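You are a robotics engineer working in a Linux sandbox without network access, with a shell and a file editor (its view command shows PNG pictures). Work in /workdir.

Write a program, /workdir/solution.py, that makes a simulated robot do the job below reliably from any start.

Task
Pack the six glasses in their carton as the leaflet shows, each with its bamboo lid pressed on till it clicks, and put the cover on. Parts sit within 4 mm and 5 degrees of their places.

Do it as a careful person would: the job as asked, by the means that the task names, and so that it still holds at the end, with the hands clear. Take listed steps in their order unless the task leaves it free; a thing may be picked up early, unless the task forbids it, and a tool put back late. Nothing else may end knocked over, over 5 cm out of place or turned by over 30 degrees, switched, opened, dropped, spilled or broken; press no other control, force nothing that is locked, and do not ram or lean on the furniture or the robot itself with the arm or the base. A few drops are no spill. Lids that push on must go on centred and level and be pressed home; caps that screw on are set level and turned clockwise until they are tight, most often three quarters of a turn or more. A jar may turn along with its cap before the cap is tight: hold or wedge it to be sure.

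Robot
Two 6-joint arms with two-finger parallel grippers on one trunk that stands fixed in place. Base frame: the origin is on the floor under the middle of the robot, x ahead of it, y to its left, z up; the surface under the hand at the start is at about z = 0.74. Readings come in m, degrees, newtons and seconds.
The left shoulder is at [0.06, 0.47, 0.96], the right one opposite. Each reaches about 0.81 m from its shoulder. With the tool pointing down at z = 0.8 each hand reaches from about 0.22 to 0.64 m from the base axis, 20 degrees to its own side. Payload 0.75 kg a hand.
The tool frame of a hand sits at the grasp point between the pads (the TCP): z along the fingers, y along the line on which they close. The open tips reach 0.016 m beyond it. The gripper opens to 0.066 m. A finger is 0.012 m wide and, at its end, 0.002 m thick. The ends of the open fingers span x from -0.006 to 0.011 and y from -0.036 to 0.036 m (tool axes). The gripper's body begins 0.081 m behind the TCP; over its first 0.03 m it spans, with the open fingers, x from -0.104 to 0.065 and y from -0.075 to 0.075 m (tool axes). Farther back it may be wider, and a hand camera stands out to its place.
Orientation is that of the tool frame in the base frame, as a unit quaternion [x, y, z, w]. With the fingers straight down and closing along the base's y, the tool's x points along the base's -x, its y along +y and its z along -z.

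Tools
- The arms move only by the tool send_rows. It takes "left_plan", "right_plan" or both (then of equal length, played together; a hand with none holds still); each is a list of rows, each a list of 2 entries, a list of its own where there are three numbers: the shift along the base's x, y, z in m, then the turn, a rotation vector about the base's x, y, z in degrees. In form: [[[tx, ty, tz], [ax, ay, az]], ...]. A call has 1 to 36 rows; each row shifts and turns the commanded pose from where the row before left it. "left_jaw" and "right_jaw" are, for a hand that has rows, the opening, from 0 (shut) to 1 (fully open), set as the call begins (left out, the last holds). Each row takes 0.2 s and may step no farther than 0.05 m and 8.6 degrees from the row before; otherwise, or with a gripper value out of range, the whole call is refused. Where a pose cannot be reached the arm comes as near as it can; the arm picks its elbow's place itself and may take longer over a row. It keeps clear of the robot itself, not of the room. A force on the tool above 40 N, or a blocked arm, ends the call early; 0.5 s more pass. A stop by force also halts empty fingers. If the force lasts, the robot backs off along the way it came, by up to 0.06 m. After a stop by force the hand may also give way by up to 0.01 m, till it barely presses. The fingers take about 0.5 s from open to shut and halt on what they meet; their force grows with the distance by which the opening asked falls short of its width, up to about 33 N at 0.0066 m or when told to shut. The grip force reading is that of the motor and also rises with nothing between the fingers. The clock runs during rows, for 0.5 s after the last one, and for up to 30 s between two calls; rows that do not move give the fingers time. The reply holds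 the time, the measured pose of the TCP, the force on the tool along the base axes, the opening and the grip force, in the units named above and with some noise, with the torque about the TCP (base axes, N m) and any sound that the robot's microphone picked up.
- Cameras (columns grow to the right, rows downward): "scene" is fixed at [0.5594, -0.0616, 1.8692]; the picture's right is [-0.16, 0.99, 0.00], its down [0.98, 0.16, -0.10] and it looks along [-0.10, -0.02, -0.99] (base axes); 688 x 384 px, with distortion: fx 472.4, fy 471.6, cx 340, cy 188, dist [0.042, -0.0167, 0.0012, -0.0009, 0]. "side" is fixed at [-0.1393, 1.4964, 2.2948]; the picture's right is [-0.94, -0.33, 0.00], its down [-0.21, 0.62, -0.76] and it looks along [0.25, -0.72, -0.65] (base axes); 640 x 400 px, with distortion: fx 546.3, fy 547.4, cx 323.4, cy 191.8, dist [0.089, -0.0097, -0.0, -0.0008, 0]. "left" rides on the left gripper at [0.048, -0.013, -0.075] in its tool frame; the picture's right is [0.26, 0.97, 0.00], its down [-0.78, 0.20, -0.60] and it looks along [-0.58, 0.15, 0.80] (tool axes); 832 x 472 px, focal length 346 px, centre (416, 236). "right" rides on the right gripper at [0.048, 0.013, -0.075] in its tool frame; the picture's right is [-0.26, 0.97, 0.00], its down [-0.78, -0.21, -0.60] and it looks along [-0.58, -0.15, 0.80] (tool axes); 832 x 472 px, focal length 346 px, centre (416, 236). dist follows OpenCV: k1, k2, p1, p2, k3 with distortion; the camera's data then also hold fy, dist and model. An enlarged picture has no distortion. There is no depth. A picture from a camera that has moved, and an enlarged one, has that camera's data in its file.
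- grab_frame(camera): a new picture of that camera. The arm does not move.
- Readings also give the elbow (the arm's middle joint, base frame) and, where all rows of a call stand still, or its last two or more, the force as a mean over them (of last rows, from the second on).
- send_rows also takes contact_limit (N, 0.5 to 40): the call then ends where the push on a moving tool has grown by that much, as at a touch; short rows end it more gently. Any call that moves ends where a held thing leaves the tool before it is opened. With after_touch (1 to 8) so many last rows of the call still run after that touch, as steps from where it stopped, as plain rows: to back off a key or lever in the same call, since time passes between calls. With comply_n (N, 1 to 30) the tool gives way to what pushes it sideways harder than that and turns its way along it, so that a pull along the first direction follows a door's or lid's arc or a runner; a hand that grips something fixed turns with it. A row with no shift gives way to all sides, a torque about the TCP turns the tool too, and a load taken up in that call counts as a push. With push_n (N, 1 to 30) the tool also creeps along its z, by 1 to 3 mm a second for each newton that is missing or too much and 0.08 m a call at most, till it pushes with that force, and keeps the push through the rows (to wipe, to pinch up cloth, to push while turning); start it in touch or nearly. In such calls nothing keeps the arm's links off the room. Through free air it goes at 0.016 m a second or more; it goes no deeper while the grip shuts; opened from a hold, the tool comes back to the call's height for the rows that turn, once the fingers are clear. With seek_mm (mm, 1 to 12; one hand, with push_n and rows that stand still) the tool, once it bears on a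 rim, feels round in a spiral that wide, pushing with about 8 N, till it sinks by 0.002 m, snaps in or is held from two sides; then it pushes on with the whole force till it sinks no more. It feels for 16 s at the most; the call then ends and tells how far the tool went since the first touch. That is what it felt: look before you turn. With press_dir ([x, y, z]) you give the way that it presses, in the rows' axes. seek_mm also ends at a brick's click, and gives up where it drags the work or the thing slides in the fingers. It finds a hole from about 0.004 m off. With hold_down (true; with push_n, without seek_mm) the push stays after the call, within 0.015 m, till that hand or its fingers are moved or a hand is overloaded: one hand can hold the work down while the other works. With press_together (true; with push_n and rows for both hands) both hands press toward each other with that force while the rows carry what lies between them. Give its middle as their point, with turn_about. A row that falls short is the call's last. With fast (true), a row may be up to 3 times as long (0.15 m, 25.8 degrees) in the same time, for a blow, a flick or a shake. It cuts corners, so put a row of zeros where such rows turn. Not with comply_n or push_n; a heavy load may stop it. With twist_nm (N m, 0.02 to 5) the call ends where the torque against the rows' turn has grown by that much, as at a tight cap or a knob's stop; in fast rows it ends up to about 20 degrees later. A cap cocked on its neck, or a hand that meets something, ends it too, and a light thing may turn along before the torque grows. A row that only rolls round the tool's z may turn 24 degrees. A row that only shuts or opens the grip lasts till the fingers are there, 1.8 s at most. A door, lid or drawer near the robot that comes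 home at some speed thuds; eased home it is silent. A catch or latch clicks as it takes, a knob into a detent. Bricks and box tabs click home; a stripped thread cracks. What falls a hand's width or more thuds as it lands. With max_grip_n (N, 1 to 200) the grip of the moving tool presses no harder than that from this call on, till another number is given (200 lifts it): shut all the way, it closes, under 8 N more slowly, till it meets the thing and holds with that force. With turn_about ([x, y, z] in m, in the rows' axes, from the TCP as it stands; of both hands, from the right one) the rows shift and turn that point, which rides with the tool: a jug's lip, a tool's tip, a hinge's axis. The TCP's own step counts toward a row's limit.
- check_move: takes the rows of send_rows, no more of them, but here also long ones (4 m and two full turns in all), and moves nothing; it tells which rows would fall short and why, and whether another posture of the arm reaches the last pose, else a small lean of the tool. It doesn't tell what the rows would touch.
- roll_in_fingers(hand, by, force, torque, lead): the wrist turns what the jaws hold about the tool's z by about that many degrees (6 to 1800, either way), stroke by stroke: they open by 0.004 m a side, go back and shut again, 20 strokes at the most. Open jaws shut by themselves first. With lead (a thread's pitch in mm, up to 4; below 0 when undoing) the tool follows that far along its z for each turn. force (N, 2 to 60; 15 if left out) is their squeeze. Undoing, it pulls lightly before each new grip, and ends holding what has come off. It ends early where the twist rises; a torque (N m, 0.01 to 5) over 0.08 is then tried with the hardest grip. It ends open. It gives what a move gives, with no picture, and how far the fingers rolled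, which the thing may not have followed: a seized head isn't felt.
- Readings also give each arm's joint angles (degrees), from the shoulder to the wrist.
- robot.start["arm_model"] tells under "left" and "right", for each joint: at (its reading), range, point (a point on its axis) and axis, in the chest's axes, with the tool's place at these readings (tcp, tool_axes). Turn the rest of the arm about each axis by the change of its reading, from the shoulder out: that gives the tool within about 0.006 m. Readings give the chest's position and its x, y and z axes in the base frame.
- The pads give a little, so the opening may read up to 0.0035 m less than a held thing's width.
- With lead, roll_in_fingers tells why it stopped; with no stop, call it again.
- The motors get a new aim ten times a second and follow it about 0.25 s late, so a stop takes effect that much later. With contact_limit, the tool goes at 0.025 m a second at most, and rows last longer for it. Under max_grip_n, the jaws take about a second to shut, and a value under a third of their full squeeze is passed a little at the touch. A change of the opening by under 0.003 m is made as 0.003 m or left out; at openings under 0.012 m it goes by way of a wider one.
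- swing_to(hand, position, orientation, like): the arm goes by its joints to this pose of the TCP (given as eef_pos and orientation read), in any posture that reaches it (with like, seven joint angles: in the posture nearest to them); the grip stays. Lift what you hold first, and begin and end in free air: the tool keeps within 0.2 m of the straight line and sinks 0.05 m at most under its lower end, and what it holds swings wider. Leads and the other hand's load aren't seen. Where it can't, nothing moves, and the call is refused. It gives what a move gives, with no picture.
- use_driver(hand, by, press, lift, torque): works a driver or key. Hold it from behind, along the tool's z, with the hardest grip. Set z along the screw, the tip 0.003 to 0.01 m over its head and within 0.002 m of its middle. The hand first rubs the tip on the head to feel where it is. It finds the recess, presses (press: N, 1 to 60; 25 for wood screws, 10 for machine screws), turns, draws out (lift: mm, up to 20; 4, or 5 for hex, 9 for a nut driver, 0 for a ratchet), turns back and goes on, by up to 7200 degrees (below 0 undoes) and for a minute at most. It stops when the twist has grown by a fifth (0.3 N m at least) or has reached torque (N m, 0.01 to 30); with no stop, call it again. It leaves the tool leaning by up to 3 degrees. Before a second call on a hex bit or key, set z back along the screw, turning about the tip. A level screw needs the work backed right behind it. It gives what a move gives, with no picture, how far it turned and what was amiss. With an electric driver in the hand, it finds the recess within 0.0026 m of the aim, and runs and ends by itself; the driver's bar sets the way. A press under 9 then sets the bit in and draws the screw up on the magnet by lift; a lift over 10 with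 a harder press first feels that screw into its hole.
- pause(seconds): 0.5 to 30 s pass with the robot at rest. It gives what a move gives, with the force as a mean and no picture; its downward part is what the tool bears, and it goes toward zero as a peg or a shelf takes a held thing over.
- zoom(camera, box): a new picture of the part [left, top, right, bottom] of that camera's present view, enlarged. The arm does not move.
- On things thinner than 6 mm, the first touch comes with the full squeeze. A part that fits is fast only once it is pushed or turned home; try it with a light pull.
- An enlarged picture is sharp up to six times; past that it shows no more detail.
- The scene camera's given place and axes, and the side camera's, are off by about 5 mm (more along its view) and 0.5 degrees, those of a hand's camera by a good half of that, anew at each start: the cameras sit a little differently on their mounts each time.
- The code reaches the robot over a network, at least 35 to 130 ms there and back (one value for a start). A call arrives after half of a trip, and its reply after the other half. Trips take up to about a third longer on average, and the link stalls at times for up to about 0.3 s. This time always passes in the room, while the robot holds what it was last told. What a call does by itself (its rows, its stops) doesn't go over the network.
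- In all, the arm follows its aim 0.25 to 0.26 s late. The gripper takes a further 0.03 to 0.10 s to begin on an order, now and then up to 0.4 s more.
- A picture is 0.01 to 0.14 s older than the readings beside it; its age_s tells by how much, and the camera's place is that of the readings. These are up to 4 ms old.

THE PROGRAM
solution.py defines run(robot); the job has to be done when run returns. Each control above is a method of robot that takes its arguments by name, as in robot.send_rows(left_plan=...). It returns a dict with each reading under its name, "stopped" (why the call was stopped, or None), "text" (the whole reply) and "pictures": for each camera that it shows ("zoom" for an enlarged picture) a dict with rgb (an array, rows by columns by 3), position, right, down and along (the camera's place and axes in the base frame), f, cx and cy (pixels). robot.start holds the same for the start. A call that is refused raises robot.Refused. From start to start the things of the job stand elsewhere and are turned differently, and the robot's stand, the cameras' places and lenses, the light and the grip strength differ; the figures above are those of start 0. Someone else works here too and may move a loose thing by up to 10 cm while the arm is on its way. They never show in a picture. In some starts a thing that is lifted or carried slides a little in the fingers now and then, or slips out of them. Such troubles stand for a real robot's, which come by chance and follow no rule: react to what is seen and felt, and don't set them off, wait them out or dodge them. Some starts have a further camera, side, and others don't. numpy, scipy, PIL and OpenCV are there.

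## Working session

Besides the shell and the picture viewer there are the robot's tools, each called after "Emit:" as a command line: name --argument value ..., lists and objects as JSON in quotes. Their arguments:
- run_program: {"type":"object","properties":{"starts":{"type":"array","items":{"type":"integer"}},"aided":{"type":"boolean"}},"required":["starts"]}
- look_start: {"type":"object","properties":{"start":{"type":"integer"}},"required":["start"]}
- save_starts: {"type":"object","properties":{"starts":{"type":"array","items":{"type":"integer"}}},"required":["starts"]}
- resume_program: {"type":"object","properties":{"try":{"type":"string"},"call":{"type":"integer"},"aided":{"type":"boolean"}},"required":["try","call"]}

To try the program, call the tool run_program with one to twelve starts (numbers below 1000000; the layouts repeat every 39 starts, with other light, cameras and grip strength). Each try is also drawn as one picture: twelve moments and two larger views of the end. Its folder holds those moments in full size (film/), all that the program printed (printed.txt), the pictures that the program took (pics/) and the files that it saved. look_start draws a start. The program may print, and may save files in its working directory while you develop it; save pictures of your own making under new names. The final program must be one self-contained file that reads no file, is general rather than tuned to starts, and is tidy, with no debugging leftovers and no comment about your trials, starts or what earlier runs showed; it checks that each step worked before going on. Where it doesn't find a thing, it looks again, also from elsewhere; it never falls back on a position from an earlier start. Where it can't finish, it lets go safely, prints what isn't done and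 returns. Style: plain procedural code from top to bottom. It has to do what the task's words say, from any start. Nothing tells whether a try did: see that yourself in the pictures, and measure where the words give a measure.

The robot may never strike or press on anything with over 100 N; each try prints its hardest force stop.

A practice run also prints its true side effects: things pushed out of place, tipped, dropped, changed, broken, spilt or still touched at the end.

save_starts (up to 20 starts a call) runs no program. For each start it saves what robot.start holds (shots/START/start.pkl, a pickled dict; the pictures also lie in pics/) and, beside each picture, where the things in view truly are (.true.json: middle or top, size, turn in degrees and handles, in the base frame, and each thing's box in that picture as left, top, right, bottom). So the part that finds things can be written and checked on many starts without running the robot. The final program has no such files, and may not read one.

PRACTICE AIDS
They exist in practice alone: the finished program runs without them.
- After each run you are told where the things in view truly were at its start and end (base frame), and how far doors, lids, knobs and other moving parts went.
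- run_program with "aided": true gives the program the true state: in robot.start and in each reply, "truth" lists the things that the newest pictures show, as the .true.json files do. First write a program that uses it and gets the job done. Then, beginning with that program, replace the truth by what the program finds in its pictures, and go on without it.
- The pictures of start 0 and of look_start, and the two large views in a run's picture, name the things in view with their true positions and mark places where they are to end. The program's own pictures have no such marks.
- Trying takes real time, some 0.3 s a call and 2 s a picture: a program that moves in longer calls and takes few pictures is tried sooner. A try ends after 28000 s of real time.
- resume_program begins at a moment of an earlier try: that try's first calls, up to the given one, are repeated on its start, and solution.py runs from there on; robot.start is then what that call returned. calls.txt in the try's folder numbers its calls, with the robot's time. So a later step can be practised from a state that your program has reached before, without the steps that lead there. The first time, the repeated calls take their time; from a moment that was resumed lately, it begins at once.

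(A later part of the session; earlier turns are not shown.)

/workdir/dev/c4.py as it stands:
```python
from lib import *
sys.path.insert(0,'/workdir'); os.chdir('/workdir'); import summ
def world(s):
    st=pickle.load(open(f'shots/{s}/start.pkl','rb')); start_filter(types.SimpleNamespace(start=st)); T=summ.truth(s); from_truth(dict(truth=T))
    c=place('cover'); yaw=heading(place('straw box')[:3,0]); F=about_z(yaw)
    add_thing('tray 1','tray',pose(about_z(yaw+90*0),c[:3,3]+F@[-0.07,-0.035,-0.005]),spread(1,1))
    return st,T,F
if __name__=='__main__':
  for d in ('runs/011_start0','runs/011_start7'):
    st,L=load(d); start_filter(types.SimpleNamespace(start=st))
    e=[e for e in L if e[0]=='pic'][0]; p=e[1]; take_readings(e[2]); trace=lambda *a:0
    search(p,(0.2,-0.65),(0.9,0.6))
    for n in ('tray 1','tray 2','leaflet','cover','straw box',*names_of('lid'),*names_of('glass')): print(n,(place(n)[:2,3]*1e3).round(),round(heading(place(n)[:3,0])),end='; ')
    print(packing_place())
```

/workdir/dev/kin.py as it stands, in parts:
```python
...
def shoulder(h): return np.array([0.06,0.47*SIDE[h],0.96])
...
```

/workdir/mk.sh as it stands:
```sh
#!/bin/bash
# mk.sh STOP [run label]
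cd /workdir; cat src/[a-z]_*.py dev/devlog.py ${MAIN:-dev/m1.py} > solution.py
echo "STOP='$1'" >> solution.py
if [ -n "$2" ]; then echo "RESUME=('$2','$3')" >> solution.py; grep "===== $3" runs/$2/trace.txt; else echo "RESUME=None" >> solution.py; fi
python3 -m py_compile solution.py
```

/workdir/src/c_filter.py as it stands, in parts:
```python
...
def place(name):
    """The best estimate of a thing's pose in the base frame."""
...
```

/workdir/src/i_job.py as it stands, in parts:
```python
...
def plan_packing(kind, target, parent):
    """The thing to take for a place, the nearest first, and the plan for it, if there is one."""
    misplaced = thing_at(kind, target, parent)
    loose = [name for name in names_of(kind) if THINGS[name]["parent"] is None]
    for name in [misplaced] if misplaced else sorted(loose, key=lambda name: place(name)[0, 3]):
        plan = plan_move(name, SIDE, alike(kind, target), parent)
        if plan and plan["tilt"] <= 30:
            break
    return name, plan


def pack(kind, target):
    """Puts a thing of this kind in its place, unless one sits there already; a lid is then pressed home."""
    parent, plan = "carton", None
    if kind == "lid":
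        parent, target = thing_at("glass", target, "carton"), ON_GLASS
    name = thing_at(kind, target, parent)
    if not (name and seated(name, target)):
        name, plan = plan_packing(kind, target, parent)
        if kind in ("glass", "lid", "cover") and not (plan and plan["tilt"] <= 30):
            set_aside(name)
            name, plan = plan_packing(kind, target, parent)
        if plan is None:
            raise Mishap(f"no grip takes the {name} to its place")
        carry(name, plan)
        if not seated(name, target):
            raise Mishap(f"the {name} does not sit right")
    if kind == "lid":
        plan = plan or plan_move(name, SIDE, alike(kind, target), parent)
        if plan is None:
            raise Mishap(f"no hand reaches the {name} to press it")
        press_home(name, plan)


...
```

View /workdir/v/a.png

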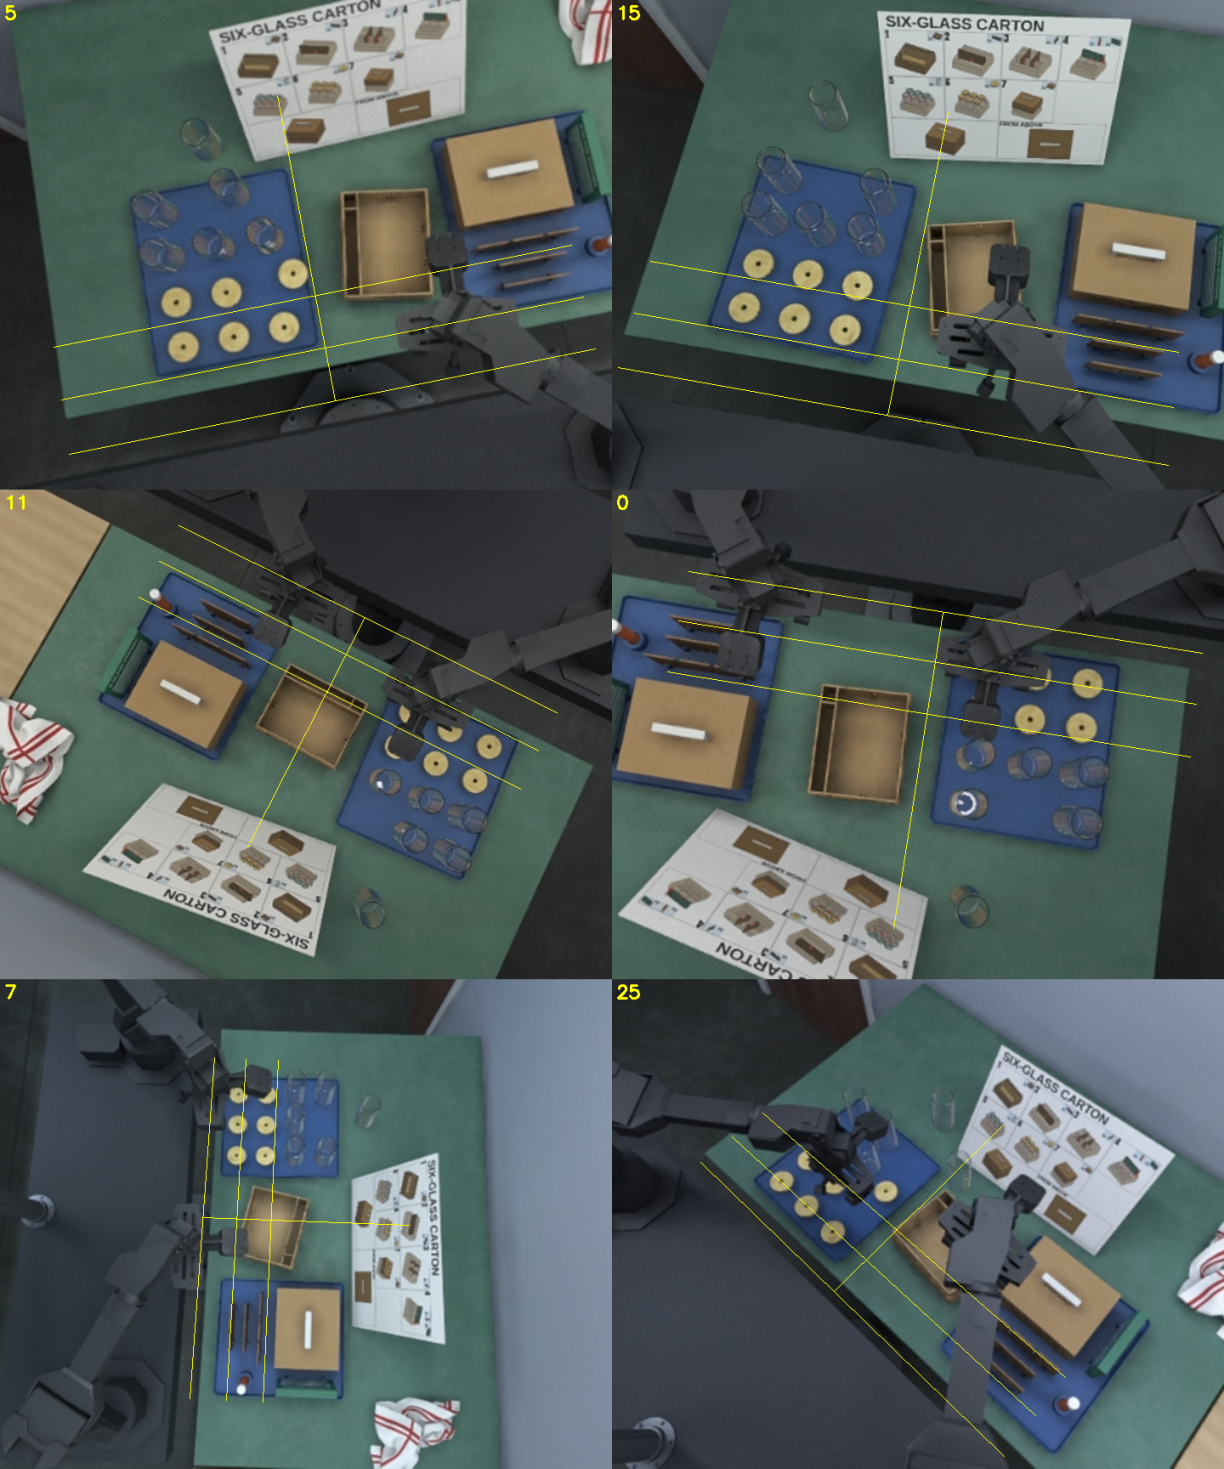

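```bash
cd /workdir && python3 - <<'E'
def sub(p,a,b,n=1):
    s=open(p).read(); assert s.count(a)>=1,(p,a); open(p,'w').write(s.replace(a,b))
sub('src/i_job.py','''    """The thing to take for a place, the nearest first, and the plan for it, if there is one."""''','''    """The thing to take for a place, the nearest first, and the plan for it; no plan where it has to come nearer."""''')
sub('src/i_job.py','''        if plan and plan["tilt"] <= 30:
            break
    return name, plan
''','''        if plan and (plan["tilt"] <= 30 or np.hypot(*(place(name)[:3, 3] - shoulder(plan["hand"]))[:2]) < 0.66):
            return name, plan
    return name, None
''')
sub('src/i_job.py','''        if kind in ("glass", "lid", "cover") and not (plan and plan["tilt"] <= 30):
''','''        if plan is None and kind in ("glass", "lid", "cover"):
''')
sub('src/i_job.py','''    return name, None
''','''    return name, None if kind in ("glass", "lid") else plan
''')
E
./mk.sh none && cd dev && (python3 c5.py $(seq 0 19) > /tmp/a.txt & python3 c5.py $(seq 20 38) > /tmp/b.txt; wait; cat /tmp/a.txt /tmp/b.txt | sed 's#/-\?[0-9]*\.[0-9]*##g')
```

```text
0  [ 0.35 -0.08] 4s caR0 | loR0 shR0 shR10 stR0 brR0 glL30 glL30 glL10 glL10 glL30 glL50 glL50 glL10 liR10 liL20 liL10 liL20 liL10 liL0 coR0
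1  [ 0.36 -0.05] 3s caR0 | loR0 shR10 shR10 stR0 brR0 glL30 glL30 glL0 glL10 glL20 glL20 liL20 liL10 liL0 liL10 liL10 liL0 coR0
2  [0.32 0.01] 5s liL0 caR10 | loR10 shR10 shR10 stR0 brR0 glL10 glL30 glL0 glL0 glL20 glL30 liL10 liL10 liL10 liL0 liL0 liL0 coR10
3  [0.35 0.01] 4s caL10 | loR20 shR10 shR10 stR0 brR0 glL10 glL30 glL0 glL0 glL20 glL20 liL10 liL0 liL10 liL0 liL0 liL0 coR20
4  [0.35 0.01] 4s caR0 | loR20 shR10 shR10 stR0 brR0 glL10 glL30 glL0 glL10 glL20 glL20 liL10 liL0 liL10 liL0 liL0 liL0 coR20
5  [ 0.41 -0.08] 6s liL20 caR10 | loR0 shR10 shR10 stR0 brR0 glL40 glL30 glL20 glL30 glL30 glL50 glL50 glL10 liR10 liL30 liL20 liL20 liL20 liL10 coR0
6  [ 0.45 -0.07] 3s caR0 caR0 | loR10 shR20 shR10 stR10 brR0 glL40 glL40 glL20 glL30 glL30 glL20 liL40 liL30 liL20 liL30 liL20 liL10 coR10
7  [0.35 0.01] 3s caR0 | loR20 shR10 shR10 stR0 brR0 glL10 glL30 glL0 glL0 glL20 glL20 liL10 liL0 liL10 liL0 liL0 liL0 coR20
8  [0.4  0.01] 3s caR0 | loR20 shR20 shR10 stR0 brR0 glL20 glL30 glL0 glL10 glL20 glL10 liL20 liL10 liL0 liL10 liL0 liL0 coR30
9  [ 0.36 -0.  ] 5s liL10 caR20 | loR10 shR10 shR10 stR0 brR0 glL20 glL30 glL0 glL10 glL30 glL40 glL40 glL10 liL10 liL0 liL0 liL0 liL0 liL0 coR10
10  [ 0.4  -0.05] 3s caR0 | loR10 shR10 shR10 stR0 brR0 glL30 glL30 glL10 glL20 glL30 glL20 liL30 liL20 liL10 liL20 liL10 liL0 coR10
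11  [0.4  0.01] 4s caL0 | loR20 shR20 shR10 stR0 brR0 glL20 glL30 glL0 glL10 glL20 glL50 glL50 glL10 liL20 liL10 liL0 liL10 liL0 liL0 coR30
12  [ 0.36 -0.02] 3s caR0 | loR10 shR10 shR10 stR0 brR0 glL20 glL30 glL0 glL20 glL20 glL30 liL20 liL10 liL0 liL10 liL0 liL0 coR10
13  [ 0.31 -0.01] 5s liL0 caR20 | loR0 shR10 shR10 stR0 brR0 glL10 glL30 glL0 glL10 glL20 glL40 glL40 glL10 liL10 liL10 liL10 liL0 liL0 liL0 coR0
14  [0.4  0.01] 4s caR40 caR0 | loR20 shR20 shR10 stR0 brR0 glL20 glL30 glL0 glL10 glL20 glL40 glL40 glL10 liL20 liL10 liL0 liL10 liL0 liL0 coR30
15  [ 0.4  -0.06] 3s caR10 | loR0 shR10 shR10 stR0 brR0 glL40 glL30 glL10 glL20 glL20 glL50 glL50 glL10 liL30 liL20 liL10 liL20 liL20 liL0 coR0
16  [ 0.35 -0.02] 4s caR20 | loR10 shR10 shR10 stR0 brR0 glL20 glL30 glL0 glL0 glL20 glL40 glL40 glL10 liL10 liL10 liL0 liL0 liL0 liL0 coR10
17  [ 0.35 -0.01] 4s liL10 caR0 | loR10 shR10 shR10 stR0 brR0 glL20 glL30 glL0 glL0 glL20 glL30 liL10 liL10 liL10 liL0 liL0 liL0 coR10
18  [0.32 0.01] 4s liL0 caL10 | loR10 shR10 shR10 stR0 brR0 glL10 glL30 glL0 glL0 glL20 glL10 liL10 liL10 liL10 liL0 liL0 liL0 coR10
19  [ 0.35 -0.07] 3s caR0 | loR0 shR10 shR10 stR0 brR0 glL30 glL30 glL10 glL10 glL20 glL50 glL50 glL10 liR10 liL20 liL10 liL10 liL10 liL0 coR0
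20  [ 0.36 -0.04] 4s caR0 | loR0 shR10 shR10 stR0 brR0 glL20 glL30 glL0 glL10 glL20 glL40 glL40 glL10 liL20 liL10 liL0 liL10 liL10 liL0 coR0
21  [0.35 0.01] 4s caL10 | loR20 shR10 shR10 stR0 brR0 glL10 glL30 glL0 glL0 glL20 glL30 liL10 liL0 liL0 liL0 liL0 liL0 coR20
22  [ 0.33 -0.07] 5s liL10 caR0 | loR0 shR10 shR0 stR0 brR0 glL30 glL30 glL0 glL30 glL20 glL10 liL20 liL20 liL10 liL10 liL10 liL0 coR0
23  [0.41 0.01] 4s caR30 caR0 | loR20 shR20 shR10 stR0 brR0 glL20 glL30 glL0 glL10 glL20 glL20 liL20 liL10 liL0 liL10 liL0 liL0 coR30
24  [ 0.35 -0.06] 4s caR0 | loR0 shR10 shR10 stR0 brR0 glL30 glL30 glL0 glL10 glL20 glL30 liL20 liL20 liL0 liL10 liL10 liL0 coR0
25  [ 0.35 -0.03] 5s liL20 caR0 | loR0 shR10 shR10 stR0 brR0 glL20 glL30 glL0 glL10 glR40 glL50 glL50 glL20 glR40 glL50 glL10 liL20 liL10 liL0 liL10 liL0 liL20 coR0
26  [ 0.41 -0.03] 3s caR10 | loR10 shR10 shR10 stR0 brR0 glL30 glL30 glL10 glL20 glL20 glL10 liL30 liL20 liL10 liL10 liL10 liL0 coR10
27  [ 0.45 -0.  ] 3s caR10 | loR30 shR30 shR20 stR10 brR0 glL30 glL30 glL10 glL30 glL30 glL20 liL30 liL20 liL10 liL20 liL10 liL0 coR30
28  [0.36 0.01] 4s glL10 caR20 | loR20 shR10 shR10 stR0 brR0 glL10 glL30 glL0 glL0 glL20 glL30 liL10 liL0 liL10 liL0 liL0 liL0 coR20
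29  [ 0.4  -0.04] 3s caR0 | loR10 shR10 shR10 stR0 brR0 glL30 glL30 glL10 glL20 glL20 glL50 glL50 glL10 liL30 liL20 liL10 liL10 liL10 liL0 coR10
30  [ 0.36 -0.  ] 4s caR0 | loR10 shR10 shR10 stR0 brR0 glL20 glL30 glL0 glL0 glL20 glL40 glL40 glL10 liL10 liL10 liL0 liL0 liL0 liL0 coR10
31  [0.32 0.01] 5s liL0 caL30 | loR10 shR10 shR10 stR0 brR0 glL10 glL30 glL0 glL0 glL20 glL10 liL10 liL10 liL10 liL0 liL0 liL0 coR10
32  [ 0.35 -0.01] 4s caR20 | loR10 shR10 shR10 stR0 brR0 glL20 glL30 glL0 glL0 glL20 glL50 glL50 glL10 liL10 liL10 liL0 liL0 liL0 liL0 coR10
33  [0.4  0.01] 3s caR0 | loR20 shR20 shR10 stR0 brR0 glL20 glL30 glL0 glL10 glL20 glL10 liL20 liL10 liL0 liL10 liL0 liL0 coR30
34  [0.4 0. ] 5s liL10 caR10 | loR20 shR20 shR10 stR0 brR0 glL20 glL30 glL0 glL10 glL20 glL40 glL40 glL10 liL20 liL10 liL0 liL10 liL0 liL0 coR20
35  [0.4  0.01] 4s caR10 | loR20 shR20 shR10 stR0 brR0 glL20 glL30 glL0 glL10 glL20 glL40 glL40 glL10 liL20 liL10 liL0 liL10 liL0 liL0 coR30
36  [0.35 0.01] 3s caR0 | loR20 shR10 shR10 stR0 brR0 glL10 glL30 glL0 glL0 glL20 glL30 liL10 liL0 liL10 liL0 liL0 liL0 coR20
37  [0.4  0.01] 3s caR0 | loR20 shR20 shR10 stR0 brR0 glL20 glL30 glL0 glL10 glL20 glL10 liL20 liL10 liL0 liL10 liL0 liL0 coR30
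38  [ 0.35 -0.03] 3s liL10 caR0 | loR0 shR10 shR10 stR0 brR0 glL20 glL30 glL0 glL10 glL20 glL30 liL20 liL10 liL0 liL10 liL0 liL20 coR0
```

Emit:
run_program --starts '[0,2,5,6,9,11,13,14,22,25,27,31]'

```text
start 0: the program ran to its end; ended at 503 s after 274 calls; force stops 0; side effects: none; picture: runs/019_start0/film.png
truly, at the start (base frame, m): six-cell carton middle [0.476, -0.124, 0.779], turned -177.0 degrees; small can glass middle [0.461, 0.271, 0.801], turned 90.0 degrees; small can glass middle [0.462, 0.176, 0.801], turned 130.0 degrees; small can glass middle [0.462, 0.081, 0.801], turned 170.0 degrees; small can glass middle [0.547, 0.271, 0.801], turned -150.0 degrees; small can glass middle [0.721, 0.109, 0.796], turned -178.0 degrees; small can glass middle [0.548, 0.081, 0.801], turned -70.0 degrees; long divider middle [0.385, -0.435, 0.785], turned -90.0 degrees; short divider middle [0.347, -0.435, 0.785], turned -90.0 degrees; short divider middle [0.309, -0.435, 0.785], turned -90.0 degrees; straw box middle [0.51, -0.582, 0.795], turned 0.0 degrees; brush tube middle [0.35, -0.575, 0.801], turned 90.0 degrees; carton cover middle [0.51, -0.43, 0.796], turned -90.0 degrees; small bamboo lid middle [0.375, 0.27, 0.753], turned 90.0 degrees; small bamboo lid middle [0.376, 0.175, 0.753], turned 145.0 degrees; small bamboo lid middle [0.376, 0.08, 0.753], turned -160.0 degrees
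truly, at the end (base frame, m): six-cell carton middle [0.476, -0.124, 0.779], turned -177.0 degrees; small can glass middle [0.461, 0.271, 0.801], turned 90.0 degrees; small can glass middle [0.462, 0.176, 0.801], turned 130.0 degrees; small can glass middle [0.462, 0.081, 0.801], turned 170.0 degrees; small can glass middle [0.547, 0.271, 0.801], turned -150.0 degrees; small can glass middle [0.721, 0.109, 0.796], turned -178.0 degrees; small can glass middle [0.548, 0.081, 0.801], turned -70.0 degrees; long divider middle [0.385, -0.435, 0.785], turned -90.0 degrees; short divider middle [0.347, -0.435, 0.785], turned -90.0 degrees; short divider middle [0.309, -0.435, 0.785], turned -90.0 degrees; straw box middle [0.51, -0.582, 0.795], turned 0.0 degrees; brush tube middle [0.35, -0.575, 0.801], turned 90.0 degrees; carton cover middle [0.51, -0.43, 0.796], turned -90.0 degrees; small bamboo lid middle [0.375, 0.27, 0.753], turned 90.0 degrees; small bamboo lid middle [0.376, 0.175, 0.753], turned 145.0 degrees; small bamboo lid middle [0.376, 0.08, 0.753], turned -160.0 degrees
UNFINISHED calibrate cannot find: straw box
cpu 61 calls 274

start 2: the program ran to its end; ended at 1317 s after 1016 calls; force stops 0; side effects: none; picture: runs/019_start2/film.png
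truly, at the start (base frame, m): six-cell carton middle [0.509, -0.069, 0.779], turned 18.0 degrees; small can glass middle [0.475, 0.379, 0.801], turned 88.0 degrees; small can glass middle [0.399, 0.277, 0.801], turned -118.0 degrees; small can glass middle [0.489, 0.178, 0.801], turned 163.0 degrees; small can glass middle [0.561, 0.375, 0.801], turned -152.0 degrees; small can glass middle [0.557, 0.28, 0.801], turned -112.0 degrees; small can glass middle [0.702, 0.247, 0.796], turned 16.0 degrees; long divider middle [0.385, -0.335, 0.785], turned -90.0 degrees; short divider middle [0.347, -0.335, 0.785], turned -90.0 degrees; short divider middle [0.309, -0.335, 0.785], turned -90.0 degrees; straw box middle [0.51, -0.482, 0.795], turned 0.0 degrees; brush tube middle [0.35, -0.475, 0.801], turned 90.0 degrees; carton cover middle [0.51, -0.33, 0.796], turned -90.0 degrees; small bamboo lid middle [0.389, 0.382, 0.753], turned 88.0 degrees; small bamboo lid middle [0.334, 0.03, 0.748], turned 98.0 degrees; small bamboo lid middle [0.382, 0.193, 0.753], turned -162.0 degrees
truly, at the end (base frame, m): six-cell carton middle [0.353, 0.006, 0.779], turned 179.0 degrees; small can glass middle [0.352, -0.013, 0.8], turned 133.0 degrees; small can glass middle [0.414, -0.014, 0.8], turned -28.0 degrees; small can glass middle [0.353, 0.051, 0.8], turned 131.0 degrees; small can glass middle [0.289, -0.01, 0.8], turned -137.0 degrees; small can glass middle [0.416, 0.05, 0.8], turned 171.0 degrees; small can glass middle [0.292, 0.05, 0.8], turned -15.0 degrees; long divider middle [0.354, 0.019, 0.784], turned -1.0 degrees; short divider middle [0.322, 0.02, 0.784], turned 89.0 degrees; short divider middle [0.385, 0.019, 0.784], turned 88.0 degrees; straw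 box middle [0.365, -0.057, 0.794], turned 179.0 degrees; brush tube middle [0.27, -0.057, 0.8], turned -87.0 degrees; carton cover middle [0.352, 0.006, 0.846], turned 179.0 degrees; small bamboo lid middle [0.292, 0.05, 0.855], turned 127.0 degrees; small bamboo lid middle [0.416, 0.05, 0.855], turned 97.0 degrees; small bamboo lid middle [0.289, -0.01, 0.857], turned 122.0 degrees
DONE
cpu 62 calls 1016

start 5: the program ran to its end; ended at 504 s after 256 calls; force stops 0; side effects: none; picture: runs/019_start5/film.png
truly, at the start (base frame, m): six-cell carton middle [0.476, -0.135, 0.779], turned -9.0 degrees; small can glass middle [0.533, 0.27, 0.801], turned 90.0 degrees; small can glass middle [0.533, 0.175, 0.801], turned 130.0 degrees; small can glass middle [0.533, 0.08, 0.801], turned 170.0 degrees; small can glass middle [0.619, 0.27, 0.801], turned -150.0 degrees; small can glass middle [0.734, 0.165, 0.796], turned -162.0 degrees; small can glass middle [0.632, 0.129, 0.801], turned 31.0 degrees; long divider middle [0.435, -0.385, 0.785], turned -90.0 degrees; short divider middle [0.397, -0.385, 0.785], turned -90.0 degrees; short divider middle [0.359, -0.385, 0.785], turned -90.0 degrees; straw box middle [0.56, -0.532, 0.795], turned 0.0 degrees; brush tube middle [0.4, -0.525, 0.801], turned 90.0 degrees; carton cover middle [0.56, -0.38, 0.796], turned -90.0 degrees; small bamboo lid middle [0.447, 0.27, 0.753], turned 90.0 degrees; small bamboo lid middle [0.447, 0.175, 0.753], turned 145.0 degrees; small bamboo lid middle [0.458, 0.046, 0.753], turned 89.0 degrees
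truly, at the end (base frame, m): six-cell carton middle [0.476, -0.135, 0.779], turned -9.0 degrees; small can glass middle [0.533, 0.27, 0.801], turned 90.0 degrees; small can glass middle [0.533, 0.175, 0.801], turned 130.0 degrees; small can glass middle [0.533, 0.08, 0.801], turned 170.0 degrees; small can glass middle [0.619, 0.27, 0.801], turned -150.0 degrees; small can glass middle [0.734, 0.165, 0.796], turned -162.0 degrees; small can glass middle [0.632, 0.129, 0.801], turned 31.0 degrees; long divider middle [0.435, -0.385, 0.785], turned -90.0 degrees; short divider middle [0.397, -0.385, 0.785], turned -90.0 degrees; short divider middle [0.359, -0.385, 0.785], turned -90.0 degrees; straw box middle [0.56, -0.532, 0.795], turned 0.0 degrees; brush tube middle [0.4, -0.525, 0.801], turned 90.0 degrees; carton cover middle [0.56, -0.38, 0.796], turned -90.0 degrees; small bamboo lid middle [0.447, 0.27, 0.753], turned 90.0 degrees; small bamboo lid middle [0.447, 0.175, 0.753], turned 145.0 degrees; small bamboo lid middle [0.458, 0.046, 0.753], turned 89.0 degrees
UNFINISHED calibrate cannot find: straw box
cpu 62 calls 256

start 6: the program ran to its end; ended at 490 s after 256 calls; force stops 0; side effects: none; picture: runs/019_start6/film.png
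truly, at the start (base frame, m): six-cell carton middle [0.583, -0.118, 0.779], turned 2.0 degrees; small can glass middle [0.586, 0.294, 0.801], turned 85.0 degrees; small can glass middle [0.577, 0.199, 0.801], turned 125.0 degrees; small can glass middle [0.568, 0.104, 0.801], turned 165.0 degrees; small can glass middle [0.672, 0.285, 0.801], turned -155.0 degrees; small can glass middle [0.663, 0.191, 0.801], turned -115.0 degrees; small can glass middle [0.654, 0.096, 0.801], turned -75.0 degrees; long divider middle [0.488, -0.412, 0.785], turned -89.0 degrees; short divider middle [0.45, -0.413, 0.785], turned -89.0 degrees; short divider middle [0.412, -0.414, 0.785], turned -89.0 degrees; straw box middle [0.615, -0.557, 0.795], turned 1.0 degrees; brush tube middle [0.455, -0.553, 0.801], turned 91.0 degrees; carton cover middle [0.612, -0.405, 0.796], turned -89.0 degrees; small bamboo lid middle [0.5, 0.302, 0.753], turned 85.0 degrees; small bamboo lid middle [0.491, 0.207, 0.753], turned 140.0 degrees; small bamboo lid middle [0.483, 0.112, 0.753], turned -165.0 degrees
truly, at the end (base frame, m): six-cell carton middle [0.583, -0.118, 0.779], turned 2.0 degrees; small can glass middle [0.586, 0.294, 0.801], turned 85.0 degrees; small can glass middle [0.577, 0.199, 0.801], turned 125.0 degrees; small can glass middle [0.568, 0.104, 0.801], turned 165.0 degrees; small can glass middle [0.672, 0.285, 0.801], turned -155.0 degrees; small can glass middle [0.663, 0.191, 0.801], turned -115.0 degrees; small can glass middle [0.654, 0.096, 0.801], turned -75.0 degrees; long divider middle [0.488, -0.412, 0.785], turned -89.0 degrees; short divider middle [0.45, -0.413, 0.785], turned -89.0 degrees; short divider middle [0.412, -0.414, 0.785], turned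 -89.0 degrees; straw box middle [0.615, -0.557, 0.795], turned 1.0 degrees; brush tube middle [0.455, -0.553, 0.801], turned 91.0 degrees; carton cover middle [0.612, -0.405, 0.796], turned -89.0 degrees; small bamboo lid middle [0.5, 0.302, 0.753], turned 85.0 degrees; small bamboo lid middle [0.491, 0.207, 0.753], turned 140.0 degrees; small bamboo lid middle [0.483, 0.112, 0.753], turned -165.0 degrees
UNFINISHED calibrate cannot find: tray 2
cpu 44 calls 256

start 9: the program ran to its end; ended at 1540 s after 1100 calls; force stops 0; side effects: none; picture: runs/019_start9/film.png
truly, at the start (base frame, m): six-cell carton middle [0.417, -0.073, 0.779], turned -79.0 degrees; small can glass middle [0.479, 0.322, 0.801], turned 89.0 degrees; small can glass middle [0.478, 0.227, 0.801], turned 129.0 degrees; small can glass middle [0.593, 0.028, 0.796], turned -100.0 degrees; small can glass middle [0.565, 0.321, 0.801], turned -151.0 degrees; small can glass middle [0.709, 0.216, 0.796], turned -134.0 degrees; small can glass middle [0.565, 0.197, 0.801], turned -19.0 degrees; long divider middle [0.385, -0.335, 0.785], turned -90.0 degrees; short divider middle [0.347, -0.335, 0.785], turned -90.0 degrees; short divider middle [0.309, -0.335, 0.785], turned -90.0 degrees; straw box middle [0.51, -0.482, 0.795], turned 0.0 degrees; brush tube middle [0.35, -0.475, 0.801], turned 90.0 degrees; carton cover middle [0.51, -0.33, 0.796], turned -90.0 degrees; small bamboo lid middle [0.393, 0.323, 0.753], turned 89.0 degrees; small bamboo lid middle [0.392, 0.228, 0.753], turned 144.0 degrees; small bamboo lid middle [0.469, 0.107, 0.753], turned 8.0 degrees
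truly, at the end (base frame, m): six-cell carton middle [0.355, -0.031, 0.779], turned 180.0 degrees; small can glass middle [0.354, -0.05, 0.8], turned -16.0 degrees; small can glass middle [0.419, -0.051, 0.8], turned 39.0 degrees; small can glass middle [0.29, -0.049, 0.8], turned -100.0 degrees; small can glass middle [0.357, 0.012, 0.8], turned 164.0 degrees; small can glass middle [0.293, 0.013, 0.8], turned -164.0 degrees; small can glass middle [0.421, 0.011, 0.8], turned -124.0 degrees; long divider middle [0.354, -0.018, 0.784], turned 0.0 degrees; short divider middle [0.324, -0.018, 0.784], turned 90.0 degrees; short divider middle [0.385, -0.018, 0.784], turned 88.0 degrees; straw box middle [0.369, -0.094, 0.794], turned 0.0 degrees; carton cover middle [0.355, -0.03, 0.846], turned 180.0 degrees; small bamboo lid middle [0.29, -0.049, 0.855], turned -151.0 degrees; small bamboo lid middle [0.421, 0.011, 0.857], turned 25.0 degrees; small bamboo lid middle [0.293, 0.013, 0.855], turned -7.0 degrees; small bamboo lid middle [0.356, 0.012, 0.855], turned -15.0 degrees
DONE
cpu 80 calls 1100

start 11: the program ran to its end; ended at 1220 s after 957 calls; force stops 0; side effects: none; picture: runs/019_start11/film.png
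truly, at the start (base frame, m): six-cell carton middle [0.473, -0.012, 0.779], turned 89.0 degrees; small can glass middle [0.519, 0.385, 0.801], turned 93.0 degrees; small can glass middle [0.524, 0.29, 0.801], turned 133.0 degrees; small can glass middle [0.53, 0.195, 0.801], turned 173.0 degrees; small can glass middle [0.604, 0.39, 0.801], turned -147.0 degrees; small can glass middle [0.61, 0.295, 0.801], turned -107.0 degrees; small can glass middle [0.782, 0.284, 0.796], turned -138.0 degrees; long divider middle [0.435, -0.285, 0.785], turned -90.0 degrees; short divider middle [0.397, -0.285, 0.785], turned -90.0 degrees; short divider middle [0.359, -0.285, 0.785], turned -90.0 degrees; straw box middle [0.56, -0.432, 0.795], turned 0.0 degrees; brush tube middle [0.4, -0.425, 0.801], turned 90.0 degrees; carton cover middle [0.56, -0.28, 0.796], turned -90.0 degrees; small bamboo lid middle [0.433, 0.38, 0.753], turned 93.0 degrees; small bamboo lid middle [0.438, 0.285, 0.753], turned 148.0 degrees; small bamboo lid middle [0.444, 0.19, 0.753], turned -157.0 degrees
truly, at the end (base frame, m): six-cell carton middle [0.407, 0.007, 0.779], turned -178.0 degrees; small can glass middle [0.407, -0.012, 0.8], turned 166.0 degrees; small can glass middle [0.405, 0.051, 0.8], turned 71.0 degrees; small can glass middle [0.467, 0.054, 0.8], turned 156.0 degrees; small can glass middle [0.343, -0.013, 0.8], turned -135.0 degrees; small can glass middle [0.343, 0.048, 0.8], turned 178.0 degrees; long divider middle [0.406, 0.02, 0.784], turned -178.0 degrees; short divider middle [0.375, 0.02, 0.784], turned 92.0 degrees; short divider middle [0.438, 0.021, 0.784], turned 92.0 degrees; straw box middle [0.422, -0.056, 0.794], turned -178.0 degrees; brush tube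 middle [0.328, -0.058, 0.8], turned -103.0 degrees; carton cover middle [0.405, 0.008, 0.846], turned -178.0 degrees; small bamboo lid middle [0.467, 0.055, 0.857], turned -55.0 degrees; small bamboo lid middle [0.343, -0.013, 0.855], turned -59.0 degrees; small bamboo lid middle [0.343, 0.048, 0.855], turned -170.0 degrees; small bamboo lid middle [0.469, -0.009, 0.855], turned -26.0 degrees
DONE
cpu 58 calls 957

start 13: the program ran to its end; ended at 1342 s after 1032 calls; force stops 0; side effects: none; picture: runs/019_start13/film.png
truly, at the start (base frame, m): six-cell carton middle [0.492, -0.062, 0.779], turned -73.0 degrees; small can glass middle [0.473, 0.342, 0.801], turned 89.0 degrees; small can glass middle [0.472, 0.247, 0.801], turned 129.0 degrees; small can glass middle [0.386, 0.15, 0.801], turned -11.0 degrees; small can glass middle [0.559, 0.341, 0.801], turned -151.0 degrees; small can glass middle [0.739, 0.272, 0.796], turned -118.0 degrees; small can glass middle [0.557, 0.151, 0.801], turned -71.0 degrees; long divider middle [0.385, -0.335, 0.785], turned -90.0 degrees; short divider middle [0.347, -0.335, 0.785], turned -90.0 degrees; short divider middle [0.309, -0.335, 0.785], turned -90.0 degrees; straw box middle [0.51, -0.482, 0.795], turned 0.0 degrees; brush tube middle [0.35, -0.475, 0.801], turned 90.0 degrees; carton cover middle [0.51, -0.33, 0.796], turned -90.0 degrees; small bamboo lid middle [0.387, 0.343, 0.753], turned 89.0 degrees; small bamboo lid middle [0.386, 0.248, 0.753], turned 144.0 degrees; small bamboo lid middle [0.323, 0.031, 0.748], turned 36.0 degrees
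truly, at the end (base frame, m): six-cell carton middle [0.354, -0.007, 0.779], turned 180.0 degrees; small can glass middle [0.354, 0.037, 0.8], turned 164.0 degrees; small can glass middle [0.356, -0.024, 0.8], turned 175.0 degrees; small can glass middle [0.415, -0.025, 0.8], turned -102.0 degrees; small can glass middle [0.292, -0.024, 0.8], turned 134.0 degrees; small can glass middle [0.292, 0.038, 0.8], turned 2.0 degrees; small can glass middle [0.416, 0.037, 0.8], turned -176.0 degrees; long divider middle [0.354, 0.006, 0.784], turned 0.0 degrees; short divider middle [0.322, 0.006, 0.784], turned 90.0 degrees; short divider middle [0.385, 0.006, 0.784], turned 90.0 degrees; straw box middle [0.368, -0.07, 0.794], turned 180.0 degrees; brush tube middle [0.274, -0.071, 0.8], turned -91.0 degrees; carton cover middle [0.353, -0.008, 0.846], turned 179.0 degrees; small bamboo lid middle [0.292, -0.024, 0.855], turned -91.0 degrees; small bamboo lid middle [0.416, 0.037, 0.855], turned -81.0 degrees; small bamboo lid middle [0.292, 0.038, 0.855], turned 35.0 degrees
DONE
cpu 65 calls 1032

start 14: the program ran to its end; ended at 490 s after 274 calls; force stops 0; side effects: none; picture: runs/019_start14/film.png
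truly, at the start (base frame, m): six-cell carton middle [0.558, -0.014, 0.779], turned 12.0 degrees; small can glass middle [0.516, 0.417, 0.801], turned 93.0 degrees; small can glass middle [0.522, 0.323, 0.801], turned 133.0 degrees; small can glass middle [0.527, 0.228, 0.801], turned 173.0 degrees; small can glass middle [0.602, 0.423, 0.801], turned -147.0 degrees; small can glass middle [0.607, 0.328, 0.801], turned -107.0 degrees; small can glass middle [0.75, 0.336, 0.796], turned 170.0 degrees; long divider middle [0.435, -0.285, 0.785], turned -90.0 degrees; short divider middle [0.397, -0.285, 0.785], turned -90.0 degrees; short divider middle [0.359, -0.285, 0.785], turned -90.0 degrees; straw box middle [0.56, -0.432, 0.795], turned 0.0 degrees; brush tube middle [0.4, -0.425, 0.801], turned 90.0 degrees; carton cover middle [0.56, -0.28, 0.796], turned -90.0 degrees; small bamboo lid middle [0.43, 0.412, 0.753], turned 93.0 degrees; small bamboo lid middle [0.436, 0.317, 0.753], turned 148.0 degrees; small bamboo lid middle [0.451, 0.194, 0.753], turned 108.0 degrees
truly, at the end (base frame, m): six-cell carton middle [0.558, -0.014, 0.779], turned 12.0 degrees; small can glass middle [0.516, 0.417, 0.801], turned 93.0 degrees; small can glass middle [0.522, 0.323, 0.801], turned 133.0 degrees; small can glass middle [0.527, 0.228, 0.801], turned 173.0 degrees; small can glass middle [0.602, 0.423, 0.801], turned -147.0 degrees; small can glass middle [0.607, 0.328, 0.801], turned -107.0 degrees; small can glass middle [0.75, 0.336, 0.796], turned 170.0 degrees; long divider middle [0.435, -0.285, 0.785], turned -90.0 degrees; short divider middle [0.397, -0.285, 0.785], turned -90.0 degrees; short divider middle [0.359, -0.285, 0.785], turned -90.0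 degrees; straw box middle [0.56, -0.432, 0.795], turned 0.0 degrees; brush tube middle [0.4, -0.425, 0.801], turned 90.0 degrees; carton cover middle [0.56, -0.28, 0.796], turned -90.0 degrees; small bamboo lid middle [0.43, 0.412, 0.753], turned 93.0 degrees; small bamboo lid middle [0.436, 0.317, 0.753], turned 148.0 degrees; small bamboo lid middle [0.451, 0.194, 0.753], turned 108.0 degrees
UNFINISHED calibrate cannot find: tray 2
cpu 46 calls 274

start 22: the program ran to its end; ended at 1005 s after 760 calls; force stops 0; side effects: none; picture: runs/019_start22/film.png
truly, at the start (base frame, m): six-cell carton middle [0.525, -0.112, 0.779], turned -95.0 degrees; small can glass middle [0.472, 0.286, 0.801], turned 88.0 degrees; small can glass middle [0.469, 0.191, 0.801], turned 128.0 degrees; small can glass middle [0.415, 0.097, 0.801], turned 110.0 degrees; small can glass middle [0.558, 0.283, 0.801], turned -152.0 degrees; small can glass middle [0.555, 0.188, 0.801], turned -112.0 degrees; small can glass middle [0.546, 0.077, 0.801], turned 71.0 degrees; long divider middle [0.385, -0.385, 0.785], turned -90.0 degrees; short divider middle [0.347, -0.385, 0.785], turned -90.0 degrees; short divider middle [0.309, -0.385, 0.785], turned -90.0 degrees; straw box middle [0.51, -0.532, 0.795], turned 0.0 degrees; brush tube middle [0.35, -0.525, 0.801], turned 90.0 degrees; carton cover middle [0.51, -0.38, 0.796], turned -90.0 degrees; small bamboo lid middle [0.386, 0.289, 0.753], turned 88.0 degrees; small bamboo lid middle [0.383, 0.194, 0.753], turned 143.0 degrees; small bamboo lid middle [0.323, -0.035, 0.748], turned 120.0 degrees
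truly, at the end (base frame, m): six-cell carton middle [0.343, -0.064, 0.779], turned 179.0 degrees; small can glass middle [0.344, -0.02, 0.8], turned -63.0 degrees; small can glass middle [0.343, -0.081, 0.8], turned 51.0 degrees; small can glass middle [0.405, -0.084, 0.8], turned 153.0 degrees; small can glass middle [0.278, -0.081, 0.8], turned -122.0 degrees; small can glass middle [0.281, -0.019, 0.8], turned -126.0 degrees; small can glass middle [0.406, -0.02, 0.8], turned -20.0 degrees; long divider middle [0.344, -0.051, 0.784], turned -1.0 degrees; short divider middle [0.312, -0.05, 0.784], turned 89.0 degrees; short divider middle [0.375, -0.051, 0.784], turned 89.0 degrees; straw box middle [0.356, -0.126, 0.794], turned 179.0 degrees; brush tube middle [0.26, -0.126, 0.8], turned -77.0 degrees; carton cover middle [0.51, -0.38, 0.796], turned -90.0 degrees; small bamboo lid middle [0.386, 0.289, 0.753], turned 88.0 degrees; small bamboo lid middle [0.383, 0.194, 0.753], turned 143.0 degrees; small bamboo lid middle [0.671, 0.306, 0.748], turned 60.0 degrees
UNFINISHED lid0 the lid 5 is not where it was
cpu 53 calls 760

start 25: the program ran to its end; ended at 683 s after 477 calls; force stops 0; side effects: none; picture: runs/019_start25/film.png
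truly, at the start (base frame, m): six-cell carton middle [0.443, -0.126, 0.779], turned -97.0 degrees; small can glass middle [0.471, 0.284, 0.801], turned 88.0 degrees; small can glass middle [0.472, 0.167, 0.801], turned -93.0 degrees; small can glass middle [0.594, -0.026, 0.796], turned -3.0 degrees; small can glass middle [0.557, 0.281, 0.801], turned -152.0 degrees; small can glass middle [0.553, 0.186, 0.801], turned -112.0 degrees; small can glass middle [0.7, 0.123, 0.796], turned 13.0 degrees; long divider middle [0.385, -0.385, 0.785], turned -90.0 degrees; short divider middle [0.347, -0.385, 0.785], turned -90.0 degrees; short divider middle [0.309, -0.385, 0.785], turned -90.0 degrees; straw box middle [0.51, -0.532, 0.795], turned 0.0 degrees; brush tube middle [0.35, -0.525, 0.801], turned 90.0 degrees; carton cover middle [0.51, -0.38, 0.796], turned -90.0 degrees; small bamboo lid middle [0.385, 0.287, 0.753], turned 88.0 degrees; small bamboo lid middle [0.381, 0.192, 0.753], turned 143.0 degrees; small bamboo lid middle [0.45, 0.084, 0.753], turned 151.0 degrees
truly, at the end (base frame, m): six-cell carton middle [0.349, -0.067, 0.779], turned 179.0 degrees; small can glass middle [0.471, 0.284, 0.801], turned 88.0 degrees; small can glass middle [0.472, 0.167, 0.801], turned -93.0 degrees; small can glass middle [0.594, -0.026, 0.796], turned -3.0 degrees; small can glass middle [0.557, 0.281, 0.801], turned -152.0 degrees; small can glass middle [0.553, 0.186, 0.801], turned -112.0 degrees; small can glass middle [0.7, 0.123, 0.796], turned 13.0 degrees; long divider middle [0.349, -0.054, 0.784], turned -1.0 degrees; short divider middle [0.318, -0.053, 0.784], turned 89.0 degrees; short divider middle [0.381, -0.054, 0.784], turned 89.0 degrees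; straw box middle [0.361, -0.13, 0.794], turned 179.0 degrees; brush tube middle [0.267, -0.128, 0.8], turned -78.0 degrees; carton cover middle [0.51, -0.38, 0.796], turned -90.0 degrees; small bamboo lid middle [0.385, 0.287, 0.753], turned 88.0 degrees; small bamboo lid middle [0.381, 0.192, 0.753], turned 143.0 degrees; small bamboo lid middle [0.45, 0.084, 0.753], turned 151.0 degrees
UNFINISHED glass0 the glass 5 is not where it was
cpu 41 calls 477

start 27: the program ran to its end; ended at 1163 s after 889 calls; force stops 0; side effects: none; picture: runs/019_start27/film.png
truly, at the start (base frame, m): six-cell carton middle [0.541, -0.023, 0.779], turned -92.0 degrees; small can glass middle [0.58, 0.356, 0.801], turned 87.0 degrees; small can glass middle [0.576, 0.261, 0.801], turned 127.0 degrees; small can glass middle [0.572, 0.166, 0.801], turned 167.0 degrees; small can glass middle [0.666, 0.352, 0.801], turned -153.0 degrees; small can glass middle [0.662, 0.257, 0.801], turned -113.0 degrees; small can glass middle [0.658, 0.163, 0.801], turned -73.0 degrees; long divider middle [0.485, -0.285, 0.785], turned -90.0 degrees; short divider middle [0.447, -0.285, 0.785], turned -90.0 degrees; short divider middle [0.409, -0.285, 0.785], turned -90.0 degrees; straw box middle [0.61, -0.432, 0.795], turned 0.0 degrees; brush tube middle [0.45, -0.425, 0.801], turned 90.0 degrees; carton cover middle [0.61, -0.28, 0.796], turned -90.0 degrees; small bamboo lid middle [0.494, 0.36, 0.753], turned 87.0 degrees; small bamboo lid middle [0.49, 0.265, 0.753], turned 142.0 degrees; small bamboo lid middle [0.486, 0.17, 0.753], turned -163.0 degrees
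truly, at the end (base frame, m): six-cell carton middle [0.453, 0.009, 0.779], turned 178.0 degrees; small can glass middle [0.454, 0.054, 0.8], turned 56.0 degrees; small can glass middle [0.453, -0.008, 0.8], turned 142.0 degrees; small can glass middle [0.513, -0.012, 0.8], turned 166.0 degrees; small can glass middle [0.391, 0.054, 0.8], turned 176.0 degrees; small can glass middle [0.391, -0.008, 0.8], turned -144.0 degrees; small can glass middle [0.517, 0.05, 0.8], turned -74.0 degrees; long divider middle [0.454, 0.022, 0.784], turned 178.0 degrees; short divider middle [0.422, 0.022, 0.784], turned -91.0 degrees; short divider middle [0.484, 0.021, 0.784], turned 88.0 degrees; straw box middle [0.466, -0.054, 0.794], turned -1.0 degrees; brush tube middle [0.372, -0.053, 0.8], turned 29.0 degrees; carton cover middle [0.452, 0.009, 0.846], turned 178.0 degrees; small bamboo lid middle [0.391, 0.054, 0.855], turned -153.0 degrees; small bamboo lid middle [0.391, -0.008, 0.855], turned -159.0 degrees; small bamboo lid middle [0.517, 0.05, 0.855], turned -104.0 degrees
DONE
cpu 54 calls 889

start 31: the program ran to its end; ended at 1419 s after 1032 calls; force stops 0; side effects: none; picture: runs/019_start31/film.png
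truly, at the start (base frame, m): six-cell carton middle [0.519, -0.022, 0.779], turned -85.0 degrees; small can glass middle [0.466, 0.38, 0.801], turned 91.0 degrees; small can glass middle [0.468, 0.285, 0.801], turned 131.0 degrees; small can glass middle [0.407, 0.199, 0.801], turned -7.0 degrees; small can glass middle [0.552, 0.381, 0.801], turned -149.0 degrees; small can glass middle [0.554, 0.286, 0.801], turned -109.0 degrees; small can glass middle [0.555, 0.191, 0.801], turned -69.0 degrees; long divider middle [0.385, -0.285, 0.785], turned -90.0 degrees; short divider middle [0.347, -0.285, 0.785], turned -90.0 degrees; short divider middle [0.309, -0.285, 0.785], turned -90.0 degrees; straw box middle [0.51, -0.432, 0.795], turned 0.0 degrees; brush tube middle [0.35, -0.425, 0.801], turned 90.0 degrees; carton cover middle [0.51, -0.28, 0.796], turned -90.0 degrees; small bamboo lid middle [0.38, 0.378, 0.753], turned 91.0 degrees; small bamboo lid middle [0.382, 0.283, 0.753], turned 146.0 degrees; small bamboo lid middle [0.317, 0.063, 0.748], turned -49.0 degrees
truly, at the end (base frame, m): six-cell carton middle [0.354, 0.016, 0.779], turned 178.0 degrees; small can glass middle [0.354, -0.001, 0.8], turned 134.0 degrees; small can glass middle [0.356, 0.063, 0.8], turned -7.0 degrees; small can glass middle [0.417, -0.003, 0.8], turned 65.0 degrees; small can glass middle [0.418, 0.059, 0.8], turned 104.0 degrees; small can glass middle [0.295, 0.063, 0.8], turned -142.0 degrees; small can glass middle [0.294, -0.001, 0.8], turned -131.0 degrees; long divider middle [0.355, 0.03, 0.784], turned -2.0 degrees; short divider middle [0.325, 0.032, 0.784], turned 88.0 degrees; short divider middle [0.386, 0.029, 0.784], turned 88.0 degrees; straw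 box middle [0.365, -0.047, 0.794], turned 178.0 degrees; brush tube middle [0.271, -0.044, 0.8], turned -107.0 degrees; carton cover middle [0.354, 0.016, 0.846], turned 178.0 degrees; small bamboo lid middle [0.418, 0.059, 0.855], turned 104.0 degrees; small bamboo lid middle [0.294, -0.001, 0.855], turned -172.0 degrees; small bamboo lid middle [0.295, 0.063, 0.855], turned 24.0 degrees
DONE
cpu 63 calls 1032
```

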